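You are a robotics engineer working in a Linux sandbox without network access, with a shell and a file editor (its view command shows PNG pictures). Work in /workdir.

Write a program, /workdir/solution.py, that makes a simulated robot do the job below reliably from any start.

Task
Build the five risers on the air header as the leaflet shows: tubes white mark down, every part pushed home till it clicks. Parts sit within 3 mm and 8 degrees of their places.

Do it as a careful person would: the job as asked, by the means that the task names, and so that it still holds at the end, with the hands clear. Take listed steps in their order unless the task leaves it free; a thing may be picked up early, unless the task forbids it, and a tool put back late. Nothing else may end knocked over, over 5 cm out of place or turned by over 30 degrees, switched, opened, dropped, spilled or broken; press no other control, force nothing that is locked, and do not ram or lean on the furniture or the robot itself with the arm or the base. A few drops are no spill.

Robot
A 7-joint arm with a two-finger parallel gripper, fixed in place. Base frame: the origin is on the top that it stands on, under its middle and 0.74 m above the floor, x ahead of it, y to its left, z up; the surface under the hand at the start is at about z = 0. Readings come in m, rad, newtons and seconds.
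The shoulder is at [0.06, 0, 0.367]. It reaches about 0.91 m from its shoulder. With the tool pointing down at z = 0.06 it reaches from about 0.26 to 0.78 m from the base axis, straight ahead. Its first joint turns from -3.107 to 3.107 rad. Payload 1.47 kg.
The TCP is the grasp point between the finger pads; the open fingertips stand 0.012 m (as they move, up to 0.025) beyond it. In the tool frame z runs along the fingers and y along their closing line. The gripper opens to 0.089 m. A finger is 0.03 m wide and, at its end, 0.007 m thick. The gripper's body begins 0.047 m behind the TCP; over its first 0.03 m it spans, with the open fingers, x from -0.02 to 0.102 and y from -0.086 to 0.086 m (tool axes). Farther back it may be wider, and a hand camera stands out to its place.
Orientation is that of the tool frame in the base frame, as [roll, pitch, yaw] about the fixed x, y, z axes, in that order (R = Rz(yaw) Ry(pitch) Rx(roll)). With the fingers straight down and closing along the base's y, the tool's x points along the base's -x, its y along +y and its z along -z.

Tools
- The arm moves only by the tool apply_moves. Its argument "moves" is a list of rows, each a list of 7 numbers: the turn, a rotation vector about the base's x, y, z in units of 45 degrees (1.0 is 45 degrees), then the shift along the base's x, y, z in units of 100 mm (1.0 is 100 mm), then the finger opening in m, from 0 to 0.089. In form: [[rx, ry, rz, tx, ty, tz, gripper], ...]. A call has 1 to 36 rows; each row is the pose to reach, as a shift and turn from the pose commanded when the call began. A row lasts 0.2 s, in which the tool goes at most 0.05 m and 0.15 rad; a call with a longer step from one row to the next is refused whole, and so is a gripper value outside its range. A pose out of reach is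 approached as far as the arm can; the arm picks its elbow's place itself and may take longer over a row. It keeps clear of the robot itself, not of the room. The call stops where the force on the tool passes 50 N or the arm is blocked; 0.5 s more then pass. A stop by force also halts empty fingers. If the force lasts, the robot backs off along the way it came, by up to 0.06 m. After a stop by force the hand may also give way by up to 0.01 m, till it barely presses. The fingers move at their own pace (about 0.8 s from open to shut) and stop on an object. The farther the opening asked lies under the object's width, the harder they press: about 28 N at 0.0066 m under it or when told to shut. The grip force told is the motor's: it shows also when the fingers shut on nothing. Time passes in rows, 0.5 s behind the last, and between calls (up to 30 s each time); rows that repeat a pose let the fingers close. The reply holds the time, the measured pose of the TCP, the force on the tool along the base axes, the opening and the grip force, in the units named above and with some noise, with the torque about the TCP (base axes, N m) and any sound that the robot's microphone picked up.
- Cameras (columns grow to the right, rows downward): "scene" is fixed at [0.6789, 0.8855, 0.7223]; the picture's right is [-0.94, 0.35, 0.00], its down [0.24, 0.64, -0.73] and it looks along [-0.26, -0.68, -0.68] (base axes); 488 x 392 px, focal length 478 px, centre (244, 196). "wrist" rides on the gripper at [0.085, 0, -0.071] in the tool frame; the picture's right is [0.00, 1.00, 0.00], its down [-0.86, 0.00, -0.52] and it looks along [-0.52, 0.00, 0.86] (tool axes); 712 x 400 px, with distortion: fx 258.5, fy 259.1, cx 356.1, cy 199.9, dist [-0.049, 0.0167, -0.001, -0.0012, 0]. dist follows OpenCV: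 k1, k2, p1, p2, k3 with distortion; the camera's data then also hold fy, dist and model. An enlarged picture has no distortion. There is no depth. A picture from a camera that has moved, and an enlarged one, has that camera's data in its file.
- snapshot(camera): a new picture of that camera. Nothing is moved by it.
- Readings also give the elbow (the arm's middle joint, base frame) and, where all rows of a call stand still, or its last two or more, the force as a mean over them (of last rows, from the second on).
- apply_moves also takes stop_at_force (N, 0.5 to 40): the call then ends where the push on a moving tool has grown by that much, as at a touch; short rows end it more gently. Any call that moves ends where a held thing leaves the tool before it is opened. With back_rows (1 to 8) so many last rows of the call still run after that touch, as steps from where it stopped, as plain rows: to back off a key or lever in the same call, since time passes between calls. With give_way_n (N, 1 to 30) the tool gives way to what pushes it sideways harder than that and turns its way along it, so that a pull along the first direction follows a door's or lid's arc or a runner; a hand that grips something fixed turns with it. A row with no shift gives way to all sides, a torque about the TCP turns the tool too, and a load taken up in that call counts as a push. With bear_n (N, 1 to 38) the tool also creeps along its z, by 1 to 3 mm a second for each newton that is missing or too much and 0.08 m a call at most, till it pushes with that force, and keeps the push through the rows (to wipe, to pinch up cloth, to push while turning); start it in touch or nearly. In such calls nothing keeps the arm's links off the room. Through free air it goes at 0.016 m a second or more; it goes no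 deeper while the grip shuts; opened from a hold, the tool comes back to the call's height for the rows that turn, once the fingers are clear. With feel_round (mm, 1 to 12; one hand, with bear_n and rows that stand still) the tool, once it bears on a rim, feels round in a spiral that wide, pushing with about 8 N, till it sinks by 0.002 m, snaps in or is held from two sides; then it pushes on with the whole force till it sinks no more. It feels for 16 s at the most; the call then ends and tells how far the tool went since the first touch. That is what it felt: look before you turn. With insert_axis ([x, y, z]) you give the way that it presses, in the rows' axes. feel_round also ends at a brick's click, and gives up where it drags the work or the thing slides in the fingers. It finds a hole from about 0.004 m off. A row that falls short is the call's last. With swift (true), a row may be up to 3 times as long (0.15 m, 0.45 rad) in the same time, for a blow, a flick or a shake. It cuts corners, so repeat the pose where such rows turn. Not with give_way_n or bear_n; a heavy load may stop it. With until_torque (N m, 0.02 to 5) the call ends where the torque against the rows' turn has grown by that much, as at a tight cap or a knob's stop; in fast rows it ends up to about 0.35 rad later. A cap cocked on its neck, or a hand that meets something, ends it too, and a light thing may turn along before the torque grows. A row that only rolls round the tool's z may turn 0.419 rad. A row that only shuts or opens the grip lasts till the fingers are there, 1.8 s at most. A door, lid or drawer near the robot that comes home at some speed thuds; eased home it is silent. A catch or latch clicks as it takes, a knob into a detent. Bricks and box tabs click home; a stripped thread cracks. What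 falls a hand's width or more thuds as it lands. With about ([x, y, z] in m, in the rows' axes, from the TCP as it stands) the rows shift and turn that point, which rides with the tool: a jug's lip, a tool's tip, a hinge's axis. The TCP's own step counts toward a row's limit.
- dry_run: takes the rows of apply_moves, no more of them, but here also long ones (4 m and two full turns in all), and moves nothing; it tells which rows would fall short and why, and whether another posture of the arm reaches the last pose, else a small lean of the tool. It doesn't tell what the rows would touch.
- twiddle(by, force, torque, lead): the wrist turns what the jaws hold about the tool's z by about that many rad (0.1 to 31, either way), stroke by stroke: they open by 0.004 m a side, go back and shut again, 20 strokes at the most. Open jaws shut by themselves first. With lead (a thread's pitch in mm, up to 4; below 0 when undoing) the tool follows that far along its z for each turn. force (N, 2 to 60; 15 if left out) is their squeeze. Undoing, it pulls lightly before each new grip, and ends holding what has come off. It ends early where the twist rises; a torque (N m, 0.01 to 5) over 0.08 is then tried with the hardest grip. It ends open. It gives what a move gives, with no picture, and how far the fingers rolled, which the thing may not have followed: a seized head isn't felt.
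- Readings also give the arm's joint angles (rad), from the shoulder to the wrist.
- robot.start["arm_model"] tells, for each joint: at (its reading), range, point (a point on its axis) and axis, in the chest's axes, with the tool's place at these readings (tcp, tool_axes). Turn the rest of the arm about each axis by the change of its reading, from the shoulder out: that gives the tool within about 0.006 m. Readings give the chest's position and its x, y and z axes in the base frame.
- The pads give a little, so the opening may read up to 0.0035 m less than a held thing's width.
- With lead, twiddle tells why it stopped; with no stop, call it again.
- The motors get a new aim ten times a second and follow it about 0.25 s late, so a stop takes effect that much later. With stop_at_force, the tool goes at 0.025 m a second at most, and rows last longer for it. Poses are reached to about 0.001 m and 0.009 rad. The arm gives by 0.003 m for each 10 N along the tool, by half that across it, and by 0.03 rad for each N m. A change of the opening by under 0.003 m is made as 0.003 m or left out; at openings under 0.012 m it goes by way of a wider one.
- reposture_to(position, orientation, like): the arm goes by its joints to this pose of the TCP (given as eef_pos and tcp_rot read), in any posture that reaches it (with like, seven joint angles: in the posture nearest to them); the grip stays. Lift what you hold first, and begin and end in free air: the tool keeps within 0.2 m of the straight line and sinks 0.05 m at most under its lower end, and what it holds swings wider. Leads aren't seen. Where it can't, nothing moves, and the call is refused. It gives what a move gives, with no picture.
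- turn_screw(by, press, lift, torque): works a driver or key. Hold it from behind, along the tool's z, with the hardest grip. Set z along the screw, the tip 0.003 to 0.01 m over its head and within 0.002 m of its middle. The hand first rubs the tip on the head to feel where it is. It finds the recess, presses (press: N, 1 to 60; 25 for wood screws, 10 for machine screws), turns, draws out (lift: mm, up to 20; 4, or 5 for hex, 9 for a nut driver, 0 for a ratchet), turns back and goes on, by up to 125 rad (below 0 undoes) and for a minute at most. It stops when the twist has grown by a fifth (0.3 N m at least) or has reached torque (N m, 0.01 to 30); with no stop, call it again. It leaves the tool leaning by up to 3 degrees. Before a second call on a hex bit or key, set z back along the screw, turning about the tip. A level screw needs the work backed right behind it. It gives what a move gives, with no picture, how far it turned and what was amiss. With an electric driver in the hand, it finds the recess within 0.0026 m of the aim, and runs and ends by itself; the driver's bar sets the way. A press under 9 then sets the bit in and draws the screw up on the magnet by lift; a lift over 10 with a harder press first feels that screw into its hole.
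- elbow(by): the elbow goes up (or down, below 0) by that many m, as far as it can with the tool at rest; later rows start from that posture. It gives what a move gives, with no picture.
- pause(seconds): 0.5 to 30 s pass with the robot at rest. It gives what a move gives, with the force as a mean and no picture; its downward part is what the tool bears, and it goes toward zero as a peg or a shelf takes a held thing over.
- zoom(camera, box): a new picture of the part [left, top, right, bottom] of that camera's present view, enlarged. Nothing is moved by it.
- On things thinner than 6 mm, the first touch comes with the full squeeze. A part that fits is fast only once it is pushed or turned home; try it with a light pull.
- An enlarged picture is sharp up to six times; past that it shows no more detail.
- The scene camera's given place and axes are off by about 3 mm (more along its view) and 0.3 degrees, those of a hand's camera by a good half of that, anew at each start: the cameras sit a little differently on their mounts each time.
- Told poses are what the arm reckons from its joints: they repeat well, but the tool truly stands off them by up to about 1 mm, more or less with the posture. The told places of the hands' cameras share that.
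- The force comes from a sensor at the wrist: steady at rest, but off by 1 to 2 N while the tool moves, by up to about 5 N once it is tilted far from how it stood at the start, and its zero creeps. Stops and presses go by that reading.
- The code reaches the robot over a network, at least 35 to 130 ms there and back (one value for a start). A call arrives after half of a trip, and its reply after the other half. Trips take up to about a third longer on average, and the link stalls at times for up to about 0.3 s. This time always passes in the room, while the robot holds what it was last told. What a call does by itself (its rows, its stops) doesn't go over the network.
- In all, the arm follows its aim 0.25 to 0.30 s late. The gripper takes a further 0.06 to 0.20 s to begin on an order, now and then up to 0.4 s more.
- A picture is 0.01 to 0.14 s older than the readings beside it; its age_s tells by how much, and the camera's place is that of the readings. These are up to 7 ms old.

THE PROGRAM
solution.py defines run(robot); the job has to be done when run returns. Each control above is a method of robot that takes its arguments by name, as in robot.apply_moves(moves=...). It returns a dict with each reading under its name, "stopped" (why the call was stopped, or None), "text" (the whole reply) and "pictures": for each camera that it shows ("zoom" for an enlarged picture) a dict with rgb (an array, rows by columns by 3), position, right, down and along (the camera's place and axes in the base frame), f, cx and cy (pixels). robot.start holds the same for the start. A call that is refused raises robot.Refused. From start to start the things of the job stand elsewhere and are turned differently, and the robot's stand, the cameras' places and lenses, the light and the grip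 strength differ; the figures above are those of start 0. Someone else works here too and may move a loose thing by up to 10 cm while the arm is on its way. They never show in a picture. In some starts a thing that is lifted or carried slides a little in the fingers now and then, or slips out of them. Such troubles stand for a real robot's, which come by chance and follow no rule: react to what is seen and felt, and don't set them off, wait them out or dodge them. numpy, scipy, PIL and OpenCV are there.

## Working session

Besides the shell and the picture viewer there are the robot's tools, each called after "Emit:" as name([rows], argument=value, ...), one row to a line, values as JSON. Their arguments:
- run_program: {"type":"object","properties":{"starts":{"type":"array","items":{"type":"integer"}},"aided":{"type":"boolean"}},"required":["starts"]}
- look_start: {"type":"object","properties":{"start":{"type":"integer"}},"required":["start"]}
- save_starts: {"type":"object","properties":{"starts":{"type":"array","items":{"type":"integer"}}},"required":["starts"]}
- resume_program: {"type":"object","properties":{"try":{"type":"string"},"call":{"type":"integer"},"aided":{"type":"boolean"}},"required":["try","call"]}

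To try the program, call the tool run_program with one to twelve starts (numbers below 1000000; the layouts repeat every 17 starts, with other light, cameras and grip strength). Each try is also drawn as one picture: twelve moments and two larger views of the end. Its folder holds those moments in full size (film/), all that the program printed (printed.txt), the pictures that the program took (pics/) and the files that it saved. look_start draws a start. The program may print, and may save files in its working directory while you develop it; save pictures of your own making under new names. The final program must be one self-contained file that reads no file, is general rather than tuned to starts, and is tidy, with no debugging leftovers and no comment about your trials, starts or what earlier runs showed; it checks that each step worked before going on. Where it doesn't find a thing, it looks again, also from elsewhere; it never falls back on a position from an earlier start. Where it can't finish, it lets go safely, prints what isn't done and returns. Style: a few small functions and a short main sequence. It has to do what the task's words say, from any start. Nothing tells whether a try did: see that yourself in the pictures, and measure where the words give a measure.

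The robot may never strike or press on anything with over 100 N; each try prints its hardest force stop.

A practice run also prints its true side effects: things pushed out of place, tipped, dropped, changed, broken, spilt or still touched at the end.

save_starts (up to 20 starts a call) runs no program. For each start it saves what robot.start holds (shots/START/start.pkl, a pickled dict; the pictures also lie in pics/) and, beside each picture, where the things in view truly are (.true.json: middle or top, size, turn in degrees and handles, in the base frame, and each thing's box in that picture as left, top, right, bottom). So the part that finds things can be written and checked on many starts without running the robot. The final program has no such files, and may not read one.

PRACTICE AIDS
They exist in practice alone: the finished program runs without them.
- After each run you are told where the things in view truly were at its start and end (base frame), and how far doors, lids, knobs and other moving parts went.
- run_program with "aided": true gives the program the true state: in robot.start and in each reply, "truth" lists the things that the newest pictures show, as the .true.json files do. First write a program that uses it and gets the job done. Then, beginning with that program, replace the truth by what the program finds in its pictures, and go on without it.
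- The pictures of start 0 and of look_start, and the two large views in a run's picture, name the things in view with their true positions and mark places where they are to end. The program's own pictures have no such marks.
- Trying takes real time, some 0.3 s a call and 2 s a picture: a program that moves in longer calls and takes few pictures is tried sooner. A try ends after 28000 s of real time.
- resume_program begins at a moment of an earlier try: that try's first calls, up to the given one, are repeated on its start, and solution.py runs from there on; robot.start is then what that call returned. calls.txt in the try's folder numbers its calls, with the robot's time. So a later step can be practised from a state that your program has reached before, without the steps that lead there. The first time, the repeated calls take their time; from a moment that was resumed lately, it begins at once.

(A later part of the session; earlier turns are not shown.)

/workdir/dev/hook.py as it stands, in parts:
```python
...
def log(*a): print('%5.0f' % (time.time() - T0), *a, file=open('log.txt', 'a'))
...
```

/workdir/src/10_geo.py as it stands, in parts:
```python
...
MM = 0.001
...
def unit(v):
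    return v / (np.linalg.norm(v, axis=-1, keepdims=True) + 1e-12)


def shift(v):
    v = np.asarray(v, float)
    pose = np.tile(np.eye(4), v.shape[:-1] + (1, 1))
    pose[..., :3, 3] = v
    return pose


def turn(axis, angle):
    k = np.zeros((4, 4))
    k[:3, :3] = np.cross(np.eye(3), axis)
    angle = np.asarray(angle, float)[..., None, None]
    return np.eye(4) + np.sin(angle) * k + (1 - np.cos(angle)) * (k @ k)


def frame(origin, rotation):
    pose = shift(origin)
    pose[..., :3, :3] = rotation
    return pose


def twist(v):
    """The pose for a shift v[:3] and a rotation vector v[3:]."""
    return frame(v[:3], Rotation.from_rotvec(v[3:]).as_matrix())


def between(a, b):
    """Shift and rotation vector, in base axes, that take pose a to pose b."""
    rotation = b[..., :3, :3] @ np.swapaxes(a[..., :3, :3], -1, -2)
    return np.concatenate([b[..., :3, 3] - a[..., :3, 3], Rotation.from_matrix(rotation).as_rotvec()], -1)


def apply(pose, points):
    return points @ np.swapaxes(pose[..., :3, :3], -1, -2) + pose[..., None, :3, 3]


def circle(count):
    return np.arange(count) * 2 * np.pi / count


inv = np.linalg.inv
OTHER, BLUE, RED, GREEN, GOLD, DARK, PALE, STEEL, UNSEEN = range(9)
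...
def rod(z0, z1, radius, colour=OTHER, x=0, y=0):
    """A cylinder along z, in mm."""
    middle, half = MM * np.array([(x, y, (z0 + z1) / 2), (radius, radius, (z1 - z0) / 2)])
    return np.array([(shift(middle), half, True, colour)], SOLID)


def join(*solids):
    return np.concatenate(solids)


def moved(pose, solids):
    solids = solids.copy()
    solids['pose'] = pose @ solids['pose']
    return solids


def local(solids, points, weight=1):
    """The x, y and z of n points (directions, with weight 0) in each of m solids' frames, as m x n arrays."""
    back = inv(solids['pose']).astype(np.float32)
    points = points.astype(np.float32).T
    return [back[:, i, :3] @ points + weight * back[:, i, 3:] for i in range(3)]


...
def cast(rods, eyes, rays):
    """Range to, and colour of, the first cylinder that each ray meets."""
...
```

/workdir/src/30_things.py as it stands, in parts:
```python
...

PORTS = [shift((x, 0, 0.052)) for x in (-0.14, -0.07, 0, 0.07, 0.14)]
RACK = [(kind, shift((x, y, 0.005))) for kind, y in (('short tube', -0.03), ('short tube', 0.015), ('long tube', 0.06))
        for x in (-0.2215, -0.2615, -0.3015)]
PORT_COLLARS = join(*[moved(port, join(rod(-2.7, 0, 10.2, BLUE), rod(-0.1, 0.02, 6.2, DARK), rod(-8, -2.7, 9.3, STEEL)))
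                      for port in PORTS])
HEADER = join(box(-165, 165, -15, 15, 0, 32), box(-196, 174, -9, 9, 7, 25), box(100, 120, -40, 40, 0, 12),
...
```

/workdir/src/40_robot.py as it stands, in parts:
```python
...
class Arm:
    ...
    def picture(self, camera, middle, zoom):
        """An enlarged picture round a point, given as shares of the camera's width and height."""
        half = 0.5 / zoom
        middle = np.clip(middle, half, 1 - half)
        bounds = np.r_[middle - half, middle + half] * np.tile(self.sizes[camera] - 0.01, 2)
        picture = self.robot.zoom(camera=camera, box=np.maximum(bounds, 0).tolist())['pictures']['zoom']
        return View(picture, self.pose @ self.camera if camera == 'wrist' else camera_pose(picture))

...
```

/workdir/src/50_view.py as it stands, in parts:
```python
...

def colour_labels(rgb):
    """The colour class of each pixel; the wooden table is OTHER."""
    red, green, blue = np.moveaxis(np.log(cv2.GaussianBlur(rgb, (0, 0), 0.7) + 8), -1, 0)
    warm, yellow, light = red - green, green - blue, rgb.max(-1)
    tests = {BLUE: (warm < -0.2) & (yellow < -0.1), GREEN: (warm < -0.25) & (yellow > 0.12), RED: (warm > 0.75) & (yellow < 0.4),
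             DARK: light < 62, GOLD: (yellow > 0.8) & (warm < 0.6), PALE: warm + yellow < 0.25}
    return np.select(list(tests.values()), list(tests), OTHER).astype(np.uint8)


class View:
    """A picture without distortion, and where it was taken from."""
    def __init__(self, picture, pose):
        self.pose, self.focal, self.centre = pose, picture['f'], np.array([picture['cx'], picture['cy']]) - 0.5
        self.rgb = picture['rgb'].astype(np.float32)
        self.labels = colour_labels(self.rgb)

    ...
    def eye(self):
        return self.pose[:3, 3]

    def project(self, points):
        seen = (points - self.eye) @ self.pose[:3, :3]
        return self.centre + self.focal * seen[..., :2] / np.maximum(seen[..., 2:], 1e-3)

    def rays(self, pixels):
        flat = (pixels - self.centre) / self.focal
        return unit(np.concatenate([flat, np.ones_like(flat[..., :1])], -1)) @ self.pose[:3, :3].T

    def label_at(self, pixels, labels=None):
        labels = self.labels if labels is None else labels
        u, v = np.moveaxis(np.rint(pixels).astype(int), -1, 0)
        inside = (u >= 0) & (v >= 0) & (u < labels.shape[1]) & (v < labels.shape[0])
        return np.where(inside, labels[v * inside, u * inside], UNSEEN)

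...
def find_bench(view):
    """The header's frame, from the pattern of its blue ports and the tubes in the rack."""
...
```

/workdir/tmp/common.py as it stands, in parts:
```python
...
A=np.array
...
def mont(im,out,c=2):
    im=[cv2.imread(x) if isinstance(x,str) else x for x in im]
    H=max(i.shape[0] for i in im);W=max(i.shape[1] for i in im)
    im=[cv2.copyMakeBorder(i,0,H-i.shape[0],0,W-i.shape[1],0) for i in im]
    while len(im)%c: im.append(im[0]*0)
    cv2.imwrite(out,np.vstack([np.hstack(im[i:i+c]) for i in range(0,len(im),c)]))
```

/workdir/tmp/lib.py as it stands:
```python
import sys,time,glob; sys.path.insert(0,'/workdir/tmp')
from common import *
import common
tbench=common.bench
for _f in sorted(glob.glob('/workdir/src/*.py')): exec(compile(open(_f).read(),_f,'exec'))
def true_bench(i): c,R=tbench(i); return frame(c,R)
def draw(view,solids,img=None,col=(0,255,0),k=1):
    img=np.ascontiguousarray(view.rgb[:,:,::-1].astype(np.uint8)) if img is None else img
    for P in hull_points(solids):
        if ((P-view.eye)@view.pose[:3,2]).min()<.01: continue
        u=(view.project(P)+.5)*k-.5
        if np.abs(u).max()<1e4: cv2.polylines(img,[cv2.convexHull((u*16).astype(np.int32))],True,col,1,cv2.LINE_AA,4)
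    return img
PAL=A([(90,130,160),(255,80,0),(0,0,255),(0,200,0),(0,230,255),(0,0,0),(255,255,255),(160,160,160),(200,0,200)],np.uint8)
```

Emit:
run_program(starts=[10,11,12,13,14,15,16])

```text
start 10: the program ran to its end; ended at 40 s after 62 calls; force stops 0; side effects: none; picture: runs/032_start10/film.png
truly, at the start (base frame, m): short blue tube middle [0.247, -0.019, 0.031], turned -45.0 degrees; green-banded check valve middle [0.487, -0.148, 0.01], turned -135.0 degrees; short blue tube middle [0.275, -0.047, 0.031], turned -45.0 degrees; push-in gauge middle [0.368, -0.243, 0.022], turned -18.0 degrees; long blue tube middle [0.31, 0.045, 0.044], turned -45.0 degrees; red-handled valve middle [0.678, -0.368, 0.02], turned -36.0 degrees; short blue tube middle [0.303, -0.076, 0.031], turned -45.0 degrees; push-in coupler middle [0.522, -0.401, 0.01], turned 167.0 degrees; yellow dust plug middle [0.569, -0.531, 0.01], turned -175.0 degrees; long blue tube middle [0.339, 0.016, 0.044], turned -45.0 degrees; black end cap middle [0.737, -0.466, 0.02], turned -31.0 degrees; long blue tube middle [0.367, -0.012, 0.044], turned -45.0 degrees; red-handled valve middle [0.764, -0.401, 0.021], turned -68.0 degrees; short blue tube middle [0.279, 0.013, 0.031], turned -45.0 degrees; push-in coupler middle [0.632, -0.529, 0.01], turned -75.0 degrees; yellow dust plug middle [0.689, -0.266, 0.01], turned -66.0 degrees
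truly, at the end (base frame, m): short blue tube middle [0.247, -0.019, 0.031], turned -45.0 degrees; green-banded check valve middle [0.487, -0.148, 0.01], turned -135.0 degrees; short blue tube middle [0.275, -0.047, 0.031], turned -45.0 degrees; push-in gauge middle [0.368, -0.243, 0.022], turned -18.0 degrees; long blue tube middle [0.31, 0.045, 0.044], turned -45.0 degrees; red-handled valve middle [0.678, -0.368, 0.02], turned -36.0 degrees; short blue tube middle [0.303, -0.076, 0.031], turned -45.0 degrees; push-in coupler middle [0.522, -0.401, 0.01], turned 167.0 degrees; yellow dust plug middle [0.569, -0.531, 0.01], turned -175.0 degrees; long blue tube middle [0.339, 0.016, 0.044], turned -45.0 degrees; black end cap middle [0.737, -0.466, 0.02], turned -31.0 degrees; long blue tube middle [0.367, -0.012, 0.044], turned -45.0 degrees; red-handled valve middle [0.764, -0.401, 0.021], turned -68.0 degrees; short blue tube middle [0.279, 0.013, 0.031], turned -45.0 degrees; push-in coupler middle [0.632, -0.529, 0.01], turned -75.0 degrees; yellow dust plug middle [0.689, -0.266, 0.01], turned -66.0 degrees

start 11: the program ran to its end; ended at 47 s after 65 calls; force stops 0; side effects: none; picture: runs/032_start11/film.png
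truly, at the start (base frame, m): short blue tube middle [0.138, -0.239, 0.031], turned 0.0 degrees; green-banded check valve middle [0.403, -0.102, 0.01], turned -103.0 degrees; short blue tube middle [0.178, -0.239, 0.031], turned 0.0 degrees; push-in gauge middle [0.699, -0.004, 0.022], turned 132.0 degrees; long blue tube middle [0.138, -0.149, 0.044], turned 0.0 degrees; red-handled valve middle [0.621, -0.07, 0.01], turned -32.0 degrees; short blue tube middle [0.218, -0.239, 0.031], turned 0.0 degrees; push-in coupler middle [0.838, -0.039, 0.01], turned 11.0 degrees; yellow dust plug middle [0.781, -0.145, 0.02], turned -23.0 degrees; long blue tube middle [0.178, -0.149, 0.044], turned 0.0 degrees; black end cap middle [0.622, -0.285, 0.01], turned 55.0 degrees; long blue tube middle [0.218, -0.149, 0.044], turned 0.0 degrees; red-handled valve middle [0.612, -0.152, 0.01], turned 180.0 degrees; short blue tube middle [0.138, -0.194, 0.031], turned 0.0 degrees; push-in coupler middle [0.707, -0.19, 0.02], turned -19.0 degrees; yellow dust plug middle [0.805, -0.307, 0.01], turned -129.0 degrees
truly, at the end (base frame, m): short blue tube middle [0.138, -0.239, 0.031], turned 0.0 degrees; green-banded check valve middle [0.403, -0.102, 0.01], turned -103.0 degrees; short blue tube middle [0.178, -0.239, 0.031], turned 0.0 degrees; push-in gauge middle [0.699, -0.004, 0.022], turned 132.0 degrees; red-handled valve middle [0.621, -0.07, 0.01], turned -32.0 degrees; short blue tube middle [0.218, -0.239, 0.031], turned 0.0 degrees; push-in coupler middle [0.838, -0.039, 0.01], turned 11.0 degrees; yellow dust plug middle [0.781, -0.145, 0.02], turned -23.0 degrees; black end cap middle [0.622, -0.285, 0.01], turned 55.0 degrees; red-handled valve middle [0.612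, -0.152, 0.01], turned 180.0 degrees; short blue tube middle [0.138, -0.194, 0.031], turned 0.0 degrees; push-in coupler middle [0.707, -0.19, 0.02], turned -19.0 degrees; yellow dust plug middle [0.805, -0.307, 0.01], turned -129.0 degrees; short blue tube middle [0.178, -0.194, 0.031], turned 0.0 degrees; white flow valve middle [0.507, -0.075, 0.009], turned -12.0 degrees; short blue tube middle [0.218, -0.194, 0.031], turned 0.0 degrees

start 12: the program ran to its end; ended at 48 s after 68 calls; force stops 0; side effects: none; picture: runs/032_start12/film.png
truly, at the start (base frame, m): short blue tube middle [0.688, 0.46, 0.031], turned -135.0 degrees; green-banded check valve middle [0.27, 0.164, 0.01], turned -139.0 degrees; short blue tube middle [0.66, 0.432, 0.031], turned -135.0 degrees; push-in gauge middle [0.382, -0.111, 0.022], turned 76.0 degrees; long blue tube middle [0.752, 0.397, 0.044], turned -135.0 degrees; red-handled valve middle [0.442, 0.317, 0.01], turned 105.0 degrees; short blue tube middle [0.631, 0.404, 0.031], turned -135.0 degrees; push-in coupler middle [0.243, 0.008, 0.02], turned -109.0 degrees; yellow dust plug middle [0.352, -0.214, 0.01], turned -157.0 degrees; long blue tube middle [0.723, 0.368, 0.044], turned -135.0 degrees; black end cap middle [0.153, 0.005, 0.01], turned -134.0 degrees; long blue tube middle [0.695, 0.34, 0.044], turned -135.0 degrees; red-handled valve middle [0.421, 0.091, 0.011], turned -169.0 degrees; short blue tube middle [0.72, 0.429, 0.031], turned -135.0 degrees; push-in coupler middle [0.313, -0.175, 0.01], turned 56.0 degrees; yellow dust plug middle [0.59, -0.068, 0.01], turned -24.0 degrees
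truly, at the end (base frame, m): short blue tube middle [0.688, 0.46, 0.031], turned -135.0 degrees; green-banded check valve middle [0.27, 0.164, 0.01], turned -139.0 degrees; short blue tube middle [0.66, 0.432, 0.031], turned -135.0 degrees; push-in gauge middle [0.382, -0.111, 0.022], turned 76.0 degrees; long blue tube middle [0.752, 0.397, 0.044], turned -135.0 degrees; red-handled valve middle [0.442, 0.317, 0.01], turned 105.0 degrees; short blue tube middle [0.631, 0.404, 0.031], turned -135.0 degrees; push-in coupler middle [0.243, 0.008, 0.02], turned -109.0 degrees; yellow dust plug middle [0.352, -0.214, 0.01], turned -157.0 degrees; long blue tube middle [0.723, 0.368, 0.044], turned -135.0 degrees; black end cap middle [0.153, 0.005, 0.01], turned -134.0 degrees; long blue tube middle [0.695, 0.34, 0.044], turned -135.0 degrees; red-handled valve middle [0.421, 0.091, 0.011], turned -169.0 degrees; short blue tube middle [0.72, 0.429, 0.031], turned -135.0 degrees; push-in coupler middle [0.313, -0.175, 0.01], turned 56.0 degrees; yellow dust plug middle [0.59, -0.068, 0.01], turned -24.0 degrees

start 13: the program ran to its end; ended at 39 s after 61 calls; force stops 0; side effects: none; picture: runs/032_start13/film.png
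truly, at the start (base frame, m): short blue tube middle [0.688, 0.46, 0.031], turned -135.0 degrees; green-banded check valve middle [0.569, 0.142, 0.01], turned 76.0 degrees; short blue tube middle [0.66, 0.432, 0.031], turned -135.0 degrees; push-in gauge middle [0.406, 0.264, 0.022], turned 17.0 degrees; long blue tube middle [0.752, 0.397, 0.044], turned -135.0 degrees; red-handled valve middle [0.194, -0.038, 0.015], turned -61.0 degrees; short blue tube middle [0.631, 0.404, 0.031], turned -135.0 degrees; push-in coupler middle [0.489, 0.057, 0.01], turned 89.0 degrees; yellow dust plug middle [0.255, 0.097, 0.01], turned -153.0 degrees; long blue tube middle [0.723, 0.368, 0.044], turned -135.0 degrees; black end cap middle [0.195, 0.038, 0.01], turned 149.0 degrees; long blue tube middle [0.695, 0.34, 0.044], turned -135.0 degrees; red-handled valve middle [0.236, -0.094, 0.01], turned -137.0 degrees; short blue tube middle [0.72, 0.429, 0.031], turned -135.0 degrees; push-in coupler middle [0.412, 0.092, 0.01], turned 109.0 degrees; yellow dust plug middle [0.578, 0.214, 0.01], turned -59.0 degrees
truly, at the end (base frame, m): short blue tube middle [0.688, 0.46, 0.031], turned -135.0 degrees; green-banded check valve middle [0.569, 0.142, 0.01], turned 76.0 degrees; short blue tube middle [0.66, 0.432, 0.031], turned -135.0 degrees; push-in gauge middle [0.406, 0.264, 0.022], turned 17.0 degrees; long blue tube middle [0.752, 0.397, 0.044], turned -135.0 degrees; red-handled valve middle [0.194, -0.038, 0.015], turned -61.0 degrees; short blue tube middle [0.631, 0.404, 0.031], turned -135.0 degrees; push-in coupler middle [0.489, 0.057, 0.01], turned 89.0 degrees; yellow dust plug middle [0.255, 0.097, 0.01], turned -153.0 degrees; long blue tube middle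 [0.723, 0.368, 0.044], turned -135.0 degrees; black end cap middle [0.195, 0.038, 0.01], turned 149.0 degrees; long blue tube middle [0.695, 0.34, 0.044], turned -135.0 degrees; red-handled valve middle [0.236, -0.094, 0.01], turned -137.0 degrees; short blue tube middle [0.72, 0.429, 0.031], turned -135.0 degrees; push-in coupler middle [0.412, 0.092, 0.01], turned 109.0 degrees; yellow dust plug middle [0.578, 0.214, 0.01], turned -59.0 degrees

start 14: the program ran to its end; ended at 44 s after 65 calls; force stops 0; side effects: none; picture: runs/032_start14/film.png
truly, at the start (base frame, m): short blue tube middle [0.812, -0.161, 0.031], turned -180.0 degrees; green-banded check valve middle [0.125, -0.211, 0.02], turned 161.0 degrees; short blue tube middle [0.772, -0.161, 0.031], turned -180.0 degrees; push-in gauge middle [0.228, -0.402, 0.022], turned 133.0 degrees; long blue tube middle [0.812, -0.251, 0.044], turned -180.0 degrees; red-handled valve middle [0.3, -0.11, 0.012], turned 38.0 degrees; short blue tube middle [0.732, -0.161, 0.031], turned -180.0 degrees; push-in coupler middle [0.444, -0.117, 0.01], turned -85.0 degrees; yellow dust plug middle [0.35, -0.101, 0.01], turned -87.0 degrees; long blue tube middle [0.772, -0.251, 0.044], turned -180.0 degrees; black end cap middle [0.254, -0.25, 0.02], turned -59.0 degrees; long blue tube middle [0.732, -0.251, 0.044], turned -180.0 degrees; red-handled valve middle [0.093, -0.314, 0.01], turned 71.0 degrees; short blue tube middle [0.812, -0.206, 0.031], turned -180.0 degrees; push-in coupler middle [0.436, -0.236, 0.012], turned 55.0 degrees; yellow dust plug middle [0.525, -0.106, 0.01], turned 137.0 degrees
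truly, at the end (base frame, m): short blue tube middle [0.812, -0.161, 0.031], turned -180.0 degrees; green-banded check valve middle [0.125, -0.211, 0.02], turned 161.0 degrees; short blue tube middle [0.772, -0.161, 0.031], turned -180.0 degrees; push-in gauge middle [0.228, -0.402, 0.022], turned 133.0 degrees; long blue tube middle [0.812, -0.251, 0.044], turned -180.0 degrees; red-handled valve middle [0.3, -0.11, 0.012], turned 38.0 degrees; short blue tube middle [0.732, -0.161, 0.031], turned -180.0 degrees; push-in coupler middle [0.444, -0.117, 0.01], turned -85.0 degrees; yellow dust plug middle [0.35, -0.101, 0.01], turned -87.0 degrees; long blue tube middle [0.772, -0.251, 0.044], turned -180.0 degrees; black end cap middle [0.254, -0.25, 0.02], turned -59.0 degrees; long blue tube middle [0.732, -0.251, 0.044], turned -180.0 degrees; red-handled valve middle [0.093, -0.314, 0.01], turned 71.0 degrees; short blue tube middle [0.812, -0.206, 0.031], turned -180.0 degrees; push-in coupler middle [0.436, -0.236, 0.012], turned 55.0 degrees; yellow dust plug middle [0.525, -0.106, 0.01], turned 137.0 degrees

start 15: the program ran to its end; ended at 42 s after 61 calls; force stops 0; side effects: none; picture: runs/032_start15/film.png
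truly, at the start (base frame, m): short blue tube middle [0.188, -0.239, 0.031], turned 0.0 degrees; green-banded check valve middle [0.478, -0.065, 0.01], turned -42.0 degrees; short blue tube middle [0.228, -0.239, 0.031], turned 0.0 degrees; push-in gauge middle [0.69, -0.017, 0.022], turned 170.0 degrees; long blue tube middle [0.188, -0.149, 0.044], turned 0.0 degrees; red-handled valve middle [0.783, -0.199, 0.02], turned -130.0 degrees; short blue tube middle [0.268, -0.239, 0.031], turned 0.0 degrees; push-in coupler middle [0.779, -0.041, 0.01], turned 171.0 degrees; yellow dust plug middle [0.648, -0.353, 0.01], turned -72.0 degrees; long blue tube middle [0.228, -0.149, 0.044], turned 0.0 degrees; black end cap middle [0.863, -0.059, 0.01], turned 14.0 degrees; long blue tube middle [0.268, -0.149, 0.044], turned 0.0 degrees; red-handled valve middle [0.725, -0.197, 0.02], turned 171.0 degrees; short blue tube middle [0.188, -0.194, 0.031], turned 0.0 degrees; push-in coupler middle [0.803, -0.325, 0.01], turned -140.0 degrees; yellow dust plug middle [0.484, -0.285, 0.01], turned 107.0 degrees
truly, at the end (base frame, m): short blue tube middle [0.188, -0.239, 0.031], turned 0.0 degrees; green-banded check valve middle [0.478, -0.065, 0.01], turned -42.0 degrees; short blue tube middle [0.228, -0.239, 0.031], turned 0.0 degrees; push-in gauge middle [0.69, -0.017, 0.022], turned 170.0 degrees; long blue tube middle [0.188, -0.149, 0.044], turned 0.0 degrees; red-handled valve middle [0.783, -0.199, 0.02], turned -130.0 degrees; short blue tube middle [0.268, -0.239, 0.031], turned 0.0 degrees; push-in coupler middle [0.779, -0.041, 0.01], turned 171.0 degrees; yellow dust plug middle [0.648, -0.353, 0.01], turned -72.0 degrees; long blue tube middle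 [0.228, -0.149, 0.044], turned 0.0 degrees; black end cap middle [0.863, -0.059, 0.01], turned 14.0 degrees; long blue tube middle [0.268, -0.149, 0.044], turned 0.0 degrees; red-handled valve middle [0.725, -0.197, 0.02], turned 171.0 degrees; short blue tube middle [0.188, -0.194, 0.031], turned 0.0 degrees; push-in coupler middle [0.803, -0.325, 0.01], turned -140.0 degrees; yellow dust plug middle [0.484, -0.285, 0.01], turned 107.0 degrees

start 16: the program ran to its end; ended at 42 s after 61 calls; force stops 0; side effects: none; picture: runs/032_start16/film.png
truly, at the start (base frame, m): short blue tube middle [0.688, 0.46, 0.031], turned -135.0 degrees; green-banded check valve middle [0.499, 0.071, 0.01], turned -106.0 degrees; short blue tube middle [0.66, 0.432, 0.031], turned -135.0 degrees; push-in gauge middle [0.32, 0.01, 0.032], turned -167.0 degrees; long blue tube middle [0.752, 0.397, 0.044], turned -135.0 degrees; red-handled valve middle [0.187, 0.039, 0.01], turned 37.0 degrees; short blue tube middle [0.631, 0.404, 0.031], turned -135.0 degrees; push-in coupler middle [0.591, 0.18, 0.01], turned 73.0 degrees; yellow dust plug middle [0.361, 0.322, 0.01], turned 52.0 degrees; long blue tube middle [0.723, 0.368, 0.044], turned -135.0 degrees; black end cap middle [0.448, -0.045, 0.01], turned 120.0 degrees; long blue tube middle [0.695, 0.34, 0.044], turned -135.0 degrees; red-handled valve middle [0.274, -0.059, 0.021], turned -36.0 degrees; short blue tube middle [0.72, 0.429, 0.031], turned -135.0 degrees; push-in coupler middle [0.473, 0.018, 0.01], turned -68.0 degrees; yellow dust plug middle [0.391, 0.258, 0.01], turned -104.0 degrees
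truly, at the end (base frame, m): short blue tube middle [0.688, 0.46, 0.031], turned -135.0 degrees; green-banded check valve middle [0.499, 0.071, 0.01], turned -106.0 degrees; short blue tube middle [0.66, 0.432, 0.031], turned -135.0 degrees; push-in gauge middle [0.32, 0.01, 0.032], turned -167.0 degrees; long blue tube middle [0.752, 0.397, 0.044], turned -135.0 degrees; red-handled valve middle [0.187, 0.039, 0.01], turned 37.0 degrees; short blue tube middle [0.631, 0.404, 0.031], turned -135.0 degrees; push-in coupler middle [0.591, 0.18, 0.01], turned 73.0 degrees; yellow dust plug middle [0.361, 0.322, 0.01], turned 52.0 degrees; long blue tube middle [0.723, 0.368, 0.044], turned -135.0 degrees; black end cap middle [0.448, -0.045, 0.01], turned 120.0 degrees; long blue tube middle [0.695, 0.34, 0.044], turned -135.0 degrees; red-handled valve middle [0.274, -0.059, 0.021], turned -36.0 degrees; short blue tube middle [0.72, 0.429, 0.031], turned -135.0 degrees; push-in coupler middle [0.473, 0.018, 0.01], turned -68.0 degrees; yellow dust plug middle [0.391, 0.258, 0.01], turned -104.0 degrees
```

```bash
cd /workdir; grep -h -A1 "FAILED\|setback" runs/03[12]_*/log.txt | cut -c1-200 | head -30; mkdir -p survey; for i in $(seq 0 16); do ln -sfn ../$(ls -d runs/03[012]_start$i) survey/$i; done; ls survey/5/ | wc -l
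```

```text
   19 setback no place to look from
   21 survey4 [-1.11  -0.543  1.44   2.416  0.246  1.304  2.41 ] -1.0 2.127507448196411
--
   18 setback no place to look from
   20 survey4 [ 2.023  0.585 -1.686  2.409  0.283  1.321  2.384] -1.0 2.2496700286865234
--
    3 TRACE FAILED at [-1.213  0.01   0.063  2.203 -0.349  0.929  1.874] corners [[-1.248 -0.166  0.021  2.162  0.003  1.147  1.915]
 [-0.543  0.183 -0.534  2.249 -0.695  0.703  1.827]] None
--
    3 TRACE FAILED at [-0.759  0.044  0.176  2.187 -0.471  0.97   2.112] corners [[-0.915 -0.087  0.037  2.1    0.003  1.129  2.264]
 [-1.076  0.185  0.791  2.264 -0.962  0.827  1.973]] None
37
```

```bash
cd /workdir; cat >> tmp/lib.py <<'E'
def load(f,camera=None):
    p=pickle.load(open(f,'rb')); p['rgb']=cv2.imdecode(p['png'],1)
    v=View(p,p['view'] if camera is None else p['tool']@camera); v.tag=p['tag']; v.tool=p['tool']; v.raw=p; v.opening=p['opening']; return v
def views(i,tag,camera=None):
    out=[]
    for f in sorted(glob.glob(f'/workdir/survey/{i}/v*.pkl')):
        if pickle.load(open(f,'rb'))['tag'].startswith(tag): out.append(load(f,camera))
    return out
def first(i): return pickle.load(open(f'/workdir/survey/{i}/first.pkl','rb'))
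def bgr(v): return np.ascontiguousarray(v.rgb[:,:,::-1].astype(np.uint8))
E
cat > tmp/t3.py <<'E'
from lib import *
ims=[]
for i in range(17):
    V=views(i,'survey'); 
    a=np.concatenate([v.rgb[::8,::8].reshape(-1,3) for v in V]); L=np.log(a+8); w=L[:,0]-L[:,1]; y=L[:,1]-L[:,2]; m=(w>.08)&(y>.15)&(w<.5)
    print(i,'wood',np.median(a[m],0),np.percentile(w[m],[5,50,95]),np.percentile(y[m],[1,50,99]),np.percentile(a[m][:,0],[1,10,90]))
for i in (12,15,2,10):
    V=views(i,'survey'); v=max(V,key=lambda v:np.isin(v.labels,[RED,GREEN]).sum()*((v.labels==RED).sum()<3000)); ims+=[bgr(v),PAL[v.labels]]
mont(ims,'tmp/a.png')
E
python3 tmp/t3.py
```

```text
0 wood [185. 153. 105.] [0.117 0.176 0.232] [0.182 0.333 0.501] [ 46. 100. 225.]
1 wood [165. 140.  96.] [0.108 0.162 0.218] [0.184 0.343 0.494] [ 45. 104. 215.]
2 wood [161. 136.  97.] [0.106 0.155 0.205] [0.185 0.306 0.423] [ 59. 109. 204.]
3 wood [188. 153. 109.] [0.144 0.195 0.244] [0.178 0.309 0.454] [ 47. 125. 230.]
4 wood [191. 153. 105.] [0.141 0.208 0.259] [0.178 0.347 0.491] [ 48. 137. 231.]
5 wood [172. 135.  90.] [0.161 0.233 0.288] [0.167 0.354 0.47 ] [ 48. 122. 207.]
6 wood [183. 143. 101.] [0.155 0.235 0.313] [0.165 0.311 0.49 ] [ 44. 116. 232.]
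7 wood [185. 154. 114.] [0.12  0.173 0.233] [0.164 0.274 0.435] [ 46. 130. 216.]
8 wood [169. 137.  89.] [0.122 0.189 0.243] [0.178 0.378 0.522] [ 40.  89. 212.]
9 wood [180. 146. 102.] [0.133 0.197 0.256] [0.178 0.315 0.47 ] [ 45. 105. 216.]
10 wood [181. 154. 111.] [0.112 0.151 0.2  ] [0.187 0.295 0.427] [ 52. 121. 213.]
11 wood [210. 160. 106.] [0.134 0.243 0.305] [0.153 0.38  0.531] [ 44. 112. 238.]
12 wood [149. 120.  76.] [0.115 0.194 0.252] [0.185 0.384 0.541] [ 39.  84. 199.]
13 wood [200. 162. 119.] [0.134 0.199 0.255] [0.17  0.284 0.439] [ 57. 148. 237.]
14 wood [163. 135.  94.] [0.119 0.18  0.232] [0.171 0.325 0.44 ] [ 50. 101. 215.]
15 wood [223. 181. 131.] [0.113 0.187 0.244] [0.174 0.297 0.561] [ 55. 148. 254.]
16 wood [158. 124.  85.] [0.168 0.231 0.29 ] [0.174 0.338 0.475] [ 39. 115. 195.]
```

View /workdir/tmp/a.png

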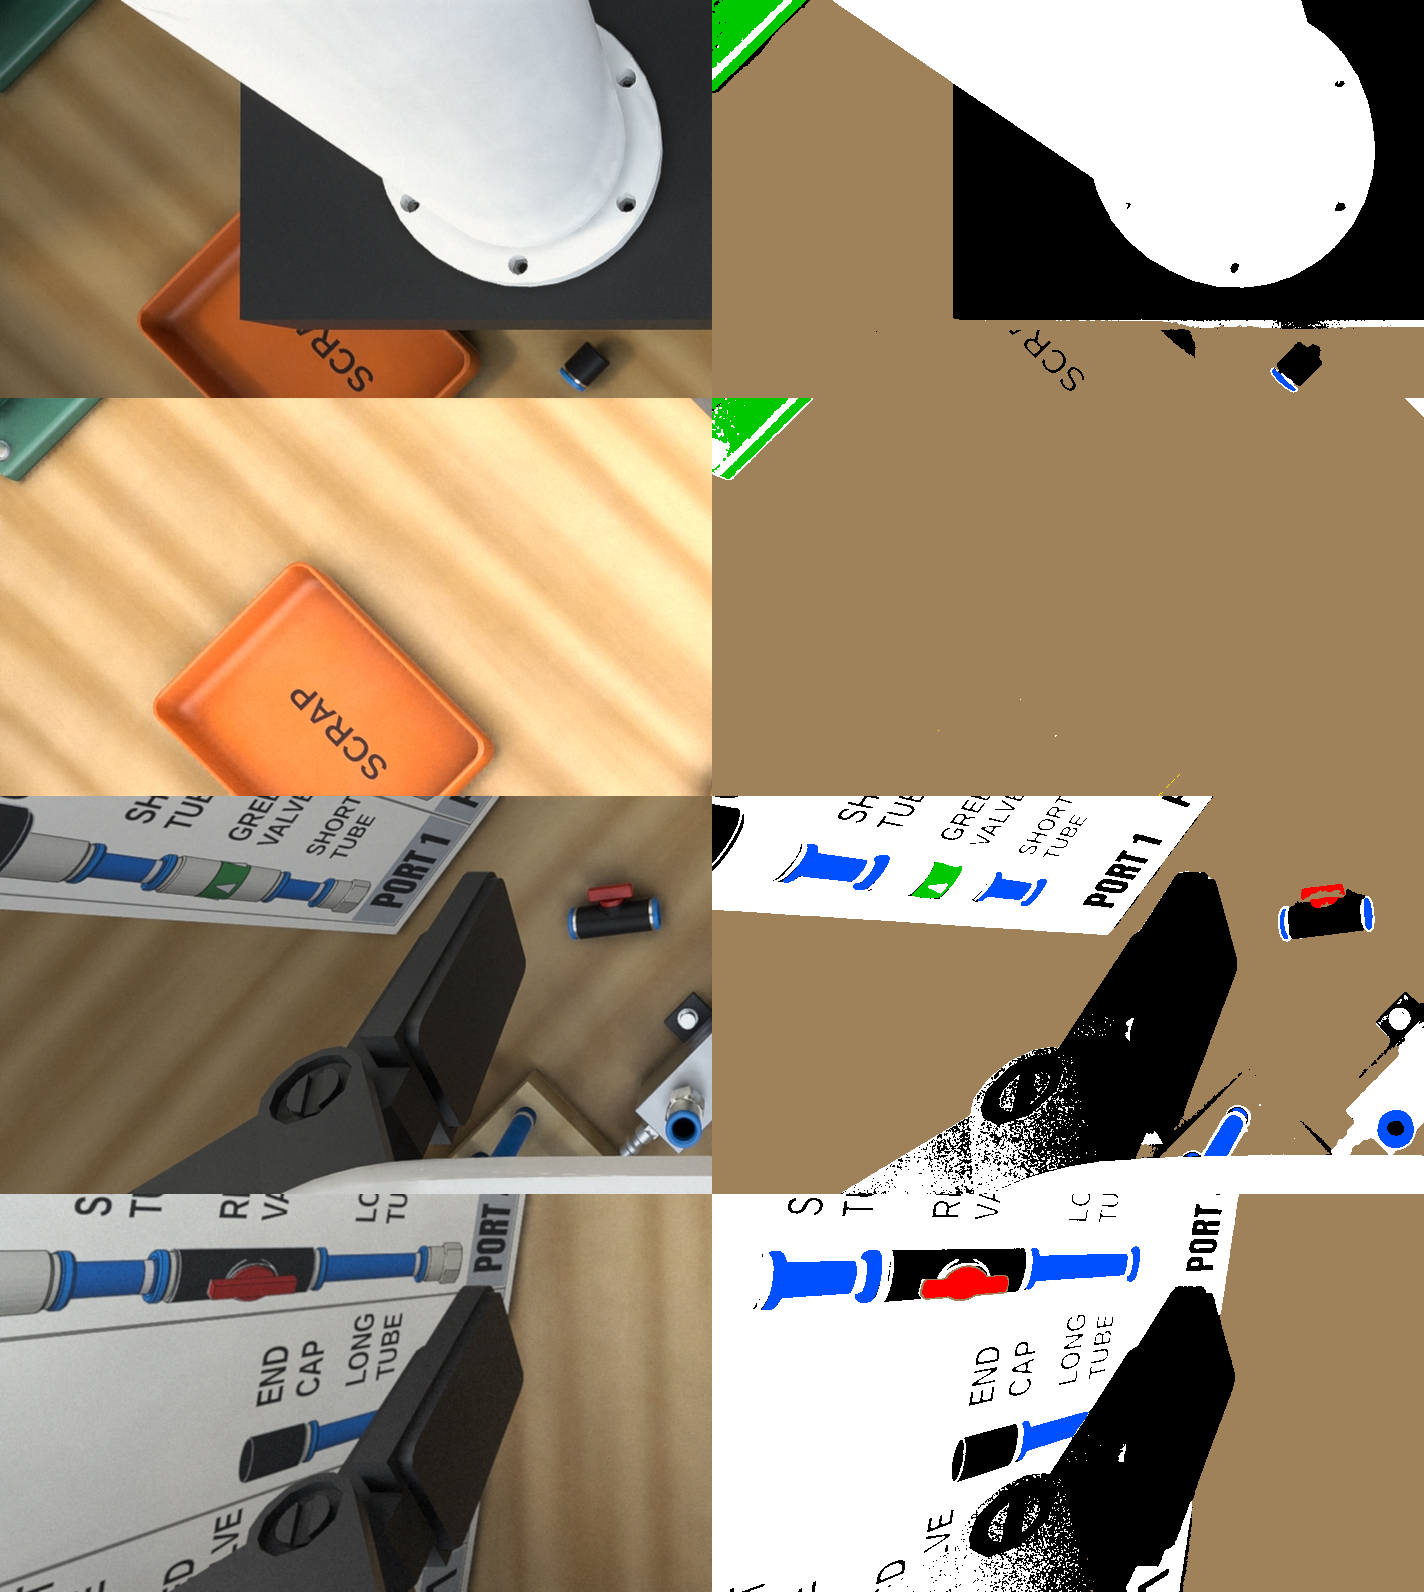

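```bash
cd /workdir; python3 - <<'E'
s=open('src/30_things.py').read()
s=s.replace('''PORTS = [''','''def collar(length=None):
    """The blue push-in end of a fitting: its lower one, or the upper one of a fitting of that length."""
    end = join(rod(0, 2.7, 10.2, BLUE), rod(-0.02, 1, 6.3, DARK), rod(2.7, 5, 9.3, STEEL))
    return end if length is None else moved(shift(length * MM * Z) @ turn(X, np.pi), end)


def tube(length):
    return join(rod(0, 16, 6.35, BLUE), rod(16, 18, 6.35, PALE), rod(18, length, 6.35, BLUE), rod(-0.02, length + 0.02, 4.5, DARK))


def sideways(height, *rods):
    """Rods that stand out to the front of a fitting."""
    return moved(shift(height * MM * Z) @ turn(X, np.pi / 2), join(*rods))


@dataclass(eq=False)
class Kind:
    name: str
    length: float
    body: np.ndarray
    handle: np.ndarray = rod(0, 0, 0)[:0]
    sink: float = 0.016

    @property
    def rods(self):
        return join(self.body, self.handle)


KINDS = {kind.name: kind for kind in (
    Kind('short tube', 0.052, tube(52)),
    Kind('long tube', 0.078, tube(78)),
    Kind('green valve', 0.050, join(collar(), rod(5, 19, 10.4, STEEL), rod(19, 31, 10.4, GREEN), rod(31, 45, 10.4, STEEL), collar(50))),
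    Kind('red valve', 0.056, join(collar(), rod(5, 51, 10.4, DARK), collar(56)),
         join(sideways(28, rod(5, 13, 7.5, DARK), rod(13, 15, 7, RED)), rod(14, 42, 4.2, RED, y=-18.7))),
    Kind('white valve', 0.050, join(collar(), rod(5, 45, 10.4, PALE), collar(50)),
         sideways(25, rod(5, 14, 5, GOLD), rod(16.5, 22.5, 6.2, GOLD))),
    Kind('coupler', 0.060, join(collar(), rod(5, 21.5, 10.4, STEEL), rod(21.5, 35, 8.8, STEEL), rod(35, 57, 9.7, STEEL),
                                rod(57, 60, 9.2, RED), rod(59, 60.02, 6, DARK))),
    Kind('end cap', 0.026, join(collar(), rod(5, 26, 10.4, DARK))),
    Kind('silencer', 0.055, join(collar(), rod(5, 21, 10.4, DARK), rod(21, 32, 9.2, GOLD), rod(32, 44, 8.3, GOLD), rod(44, 55, 7.4, GOLD))),
    Kind('gauge', 0.044, join(collar(), rod(5, 26, 10.4, STEEL), rod(26, 44, 21, DARK), rod(43, 44.02, 19, PALE))),
    Kind('dust plug', 0.019, join(rod(0, 10, 6, GOLD), rod(10, 19, 9, GOLD)), sink=0.010))}
RISERS = [('short tube', 'green valve', 'short tube', 'gauge'),
          ('long tube', 'red valve', 'short tube', 'coupler', 'dust plug'),
          ('long tube', 'end cap'),
          ('long tube', 'red valve', 'short tube', 'coupler', 'dust plug'),
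          ('short tube', 'white valve', 'short tube', 'silencer')]

PORTS = [''',1)
s=s.replace('''PORT_COLLARS = join(*[moved(port, join(rod(-2.7, 0, 10.2, BLUE), rod(-0.1, 0.02, 6.2, DARK), rod(-8, -2.7, 9.3, STEEL)))
                      for port in PORTS])''','''PORT_COLLARS = join(*[moved(port, collar(0)) for port in PORTS])''')
open('src/30_things.py','w').write(s)
E
cat > src/55_fit.py <<'E'
# ---------------------------------------------------------------- fitting models to edges

# How well a surface of a colour (rows) goes with a pixel's class (columns).
#                  OTHER BLUE RED  GREEN GOLD DARK PALE STEEL UNSEEN
MATCHES = np.array([[1.0, 0.2, 0.3, 0.3, 0.3, 0.8, 0.7, 0, 0],
                    [0.0, 1.0, 0.0, 0.0, 0.0, 0.1, 0.1, 0, 0],
                    [0.1, 0.0, 1.0, 0.0, 0.0, 0.1, 0.0, 0, 0],
                    [0.0, 0.0, 0.0, 1.0, 0.0, 0.1, 0.4, 0, 0],
                    [0.3, 0.0, 0.0, 0.0, 1.0, 0.1, 0.1, 0, 0],
                    [0.1, 0.1, 0.1, 0.0, 0.0, 1.0, 0.3, 0, 0],
                    [0.3, 0.0, 0.0, 0.0, 0.0, 0.0, 1.0, 0, 0],
                    [0.45, 0.1, 0.0, 0.0, 0.2, 0.35, 1.0, 0, 0]])


def contours(rods, eye):
    """Points on the cylinders' rims and flanks, the direction of the contour there, and a weight."""
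    radius, half = rods['half'][:, :1], rods['half'][:, 2:]
    x, y, _ = local(rods, eye[None])
    aside = np.arccos(np.minimum(1, radius / (np.hypot(x, y) + 1e-9)))
    flanks = np.repeat(np.arctan2(y, x) + aside * (1, -1), 8, axis=1)
    angles = np.c_[np.tile(circle(32), (len(rods), 2)), flanks]
    heights = half * np.r_[np.repeat((-1, 1), 32), np.tile(np.linspace(-0.8, 0.8, 8), 2)]
    on_rim = np.arange(80) < 64
    points = np.stack([radius * np.cos(angles), radius * np.sin(angles), heights], -1)
    along = np.stack([-np.sin(angles) * on_rim, np.cos(angles) * on_rim, 0 * angles + ~on_rim], -1)
    weights = np.minimum(1, np.where(on_rim, radius * 100, half * 150))
    points, ahead = apply(rods['pose'], points), apply(rods['pose'], points + 1e-4 * along)
    return points.reshape(-1, 3), ahead.reshape(-1, 3), weights.ravel()


def edges(view, rods, span):
    """Looks for the model's edges within span: points, the ways across, how far off each edge lies, and weights."""
    points, ahead, weights = contours(rods, view.eye)
    pixels, depth = view.project(points), (points - view.eye) @ view.pose[:3, 2]
    across = unit(view.project(ahead) - pixels)[:, ::-1] * (1, -1)
    scale = view.focal / max(0.03, np.median(depth))
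    (near_a, side_a), (near_b, side_b) = (cast(rods, view.eye[None], view.rays(pixels + way * 0.00025 * scale * across))
                                          for way in (-1, 1))
    shown = ((side_a != side_b) & (np.minimum(near_a, near_b) > np.linalg.norm(points - view.eye, axis=1) - 0.0025)
             & (view.label_at(pixels) != UNSEEN) & (depth > 0.03))
    points, weights, pixels, depth, across, side_a, side_b = (
        values[shown] for values in (points, weights, pixels, depth, across, side_a, side_b))
    if not len(points):
        return points, points, weights, weights
    gap, limit = int(np.clip(0.0007 * scale, 2, 5)), int(span * scale) + 2
    steps = np.arange(-limit - gap, limit + gap + 1)
    lines = (pixels[:, None] + steps[:, None] * across[:, None]).astype(np.float32)
    profile = cv2.remap(view.smooth, lines, None, cv2.INTER_LINEAR, borderMode=cv2.BORDER_REPLICATE)
    slope = np.linalg.norm(np.gradient(profile, axis=1), axis=-1)
    before, here, after = (slope[:, gap + i:len(steps) - gap + i] for i in (-1, 0, 1))
    labels = view.label_at(lines)
    label_a, label_b = labels[:, :-2 * gap], labels[:, 2 * gap:]
    merit = (np.sqrt(np.minimum(1, here / 20)) * (here >= before) * (here > after) * np.where(label_a == label_b, 0.25, 1)
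             * MATCHES[side_a[:, None], label_a] * MATCHES[side_b[:, None], label_b] * (1 - 0.4 * np.abs(steps[gap:-gap]) / limit))
    best = np.arange(len(points)), merit.argmax(1)
    fine = 0.5 * (after[best] - before[best]) / np.maximum(2 * here[best] - before[best] - after[best], 1e-3)
    offsets = (best[1] - limit + fine.clip(-0.5, 0.5)) * depth / view.focal
    ways = np.c_[across, -(across * (pixels - view.centre)).sum(1) / view.focal] @ view.pose[:3, :3].T
    trust = merit[best] ** 2 / (1 + (offsets / max(0.3 * span, 0.4 / scale)) ** 2)
    return points, ways, offsets, weights * trust * min(1, scale / 4000)


def levers(points, ways, pose):
    """How the edges shift with a twist of a pose, in its own axes."""
    return np.c_[ways @ pose[:3, :3], np.cross(points - pose[:3, 3], ways) @ pose[:3, :3]]


def solve(rows, offsets, weights, drift, leeway):
    """A weighted least-squares step; leeway says how far each unknown may stray from its first guess."""
    hold = (0.0004 / np.asarray(leeway)) ** 2
    return np.linalg.solve(rows.T * weights @ rows + np.diag(hold), rows.T @ (weights * offsets) - hold * drift)


def fit(views, kind, pose, spans=(4, 4, 3, 2, 1.5, 1, 0.7), leeway=(0.005, 0.005, 0.005, 0.2, 0.2, 0.2)):
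    """The pose of a part, near a first guess, at which its edges lie on those in the views."""
    middle, drift = shift(kind.length / 2 * Z), np.zeros(6)
    for span in spans:
        found = [edges(view, moved(pose, kind.rods), span * MM) for view in views]
        points, ways, offsets, weights = (np.concatenate(column) for column in zip(*found))
        step = solve(levers(points, ways, pose @ middle), offsets, weights, drift, leeway)
        pose, drift = pose @ middle @ twist(step) @ inv(middle), drift + step
    return pose


def calibrate(shots, bench, camera):
    """The bench's pose and the camera's place on the tool, from pairs of a tool pose and a view of the ports."""
    drift, leeway = np.zeros(12), (0.02, 0.02, 0.003, 1e-5, 1e-5, 0.05) + (0.002,) * 3 + (0.005,) * 3
    for span in (5, 5, 4, 3, 2, 1.5, 1, 1):
        found = []
        for tool, view in shots:
            view.pose = tool @ camera
            points, ways, offsets, weights = edges(view, moved(bench, PORT_COLLARS), span * MM)
            found.append((np.c_[levers(points, ways, bench), -levers(points, ways, view.pose)], offsets, weights))
        rows, offsets, weights = (np.concatenate(column) for column in zip(*found))
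        step = solve(rows, offsets, weights, drift, leeway)
        bench, camera, drift = bench @ twist(step[:6]), camera @ twist(step[6:]), drift + step
    return bench, camera, weights.sum()


E
python3 - <<'E'
s=open('/workdir/src/50_view.py').read()
s=s.replace("""def colour_labels(rgb):
    \"\"\"The colour class of each pixel; the wooden table is OTHER.\"\"\"
    red, green, blue = np.moveaxis(np.log(cv2.GaussianBlur(rgb, (0, 0), 0.7) + 8), -1, 0)""","""def colour_labels(rgb):
    \"\"\"The colour class of each pixel; the wooden table is OTHER.\"\"\"
    red, green, blue = np.moveaxis(np.log(rgb + 8), -1, 0)""")
s=s.replace("""        self.rgb = picture['rgb'].astype(np.float32)
        self.labels = colour_labels(self.rgb)""","""        self.smooth = cv2.GaussianBlur(picture['rgb'].astype(np.float32), (0, 0), 0.7)
        self.labels = colour_labels(self.smooth)""")
open('/workdir/src/50_view.py','w').write(s)
s=open('/workdir/tmp/lib.py').read()
s=s.replace("view.rgb[","view.smooth[").replace("v.rgb[","v.smooth[")
s+='''
def show(view,rods,half=None,k=None,span=1,size=300,centre=None):
    c=rods['pose'][:,:3,3].mean(0) if centre is None else centre; z=(c-view.eye)@view.pose[:3,2]; half=half or .04
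    u=view.project(c); k=size/2/(half*view.focal/z)
    M=A([[k,0,size/2-k*u[0]],[0,k,size/2-k*u[1]]]); im=cv2.warpAffine(bgr(view),M,(size,size),flags=cv2.INTER_CUBIC)
    P,W,o,w=edges(view,rods,span*MM)
    for p,ww in zip(view.project(P)@M[:,:2].T+M[:,2],w/max(w.max() if len(w) else 1,1e-9)): cv2.circle(im,tuple((p*16).astype(int)),14,(0,255,0) if ww>.2 else (255,0,255),-1,cv2.LINE_AA,4)
    return im
'''
open('/workdir/tmp/lib.py','w').write(s)
E
cat > tmp/t4.py <<'E'
from lib import *
out={}; ims=[]
for i in range(17):
    F=first(i); w=views(i,'wide')[0]; B,s=find_bench(w); d0=between(true_bench(i),B)
    V=views(i,'cal'); t=time.time()
    B2,C,n=calibrate([(v.tool,v) for v in V],B,F['camera']); d=between(true_bench(i),B2)
    res=[];
    for v in V:
        P,W,o,wt=edges(v,moved(B2,PORT_COLLARS),MM); res.append(np.sqrt((wt*o*o).sum()/(wt.sum()+1e-9))*1000)
    nom=frame([.085,0,-.071],A([[0,1,0],[-0.8557,0,-0.5175],[-0.5175,0,0.8557]]).T)
    print(i,'%.2f'%s,(d0[:2]*1000).round(1),'cal',(d[:3]*1000).round(1),np.degrees(d[5]).round(2),'cam',(between(nom,C)*1000).round(1),'told',(between(nom,F['camera'])*1000).round(1),'n%d rms%.2f'%(n,np.mean(res)),'%.1fs'%(time.time()-t))
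    out[i]=(B2,C)
    if i in(0,12): ims+=[show(v,moved(B2,PORT_COLLARS),.018,centre=(B2@PORTS[k%3*2])[:3,3],size=240) for k,v in enumerate(V)]
pickle.dump(out,open('tmp/cal.pkl','wb')); mont(ims,'tmp/a.png',6)
E
python3 tmp/t4.py
```

```text
Traceback (most recent call last):
  File "/workdir/tmp/t4.py", line 1, in <module>
    from lib import *
  File "/workdir/tmp/lib.py", line 5, in <module>
    for _f in sorted(glob.glob('/workdir/src/*.py')): exec(compile(open(_f).read(),_f,'exec'))
                                                      ~~~~^^^^^^^^^^^^^^^^^^^^^^^^^^^^^^^^^^^^
  File "/workdir/src/30_things.py", line 18, in <module>
    @dataclass(eq=False)
     ~~~~~~~~~^^^^^^^^^^
ValueError: mutable default <class 'numpy.ndarray'> for field handle is not allowed: use default_factory
```

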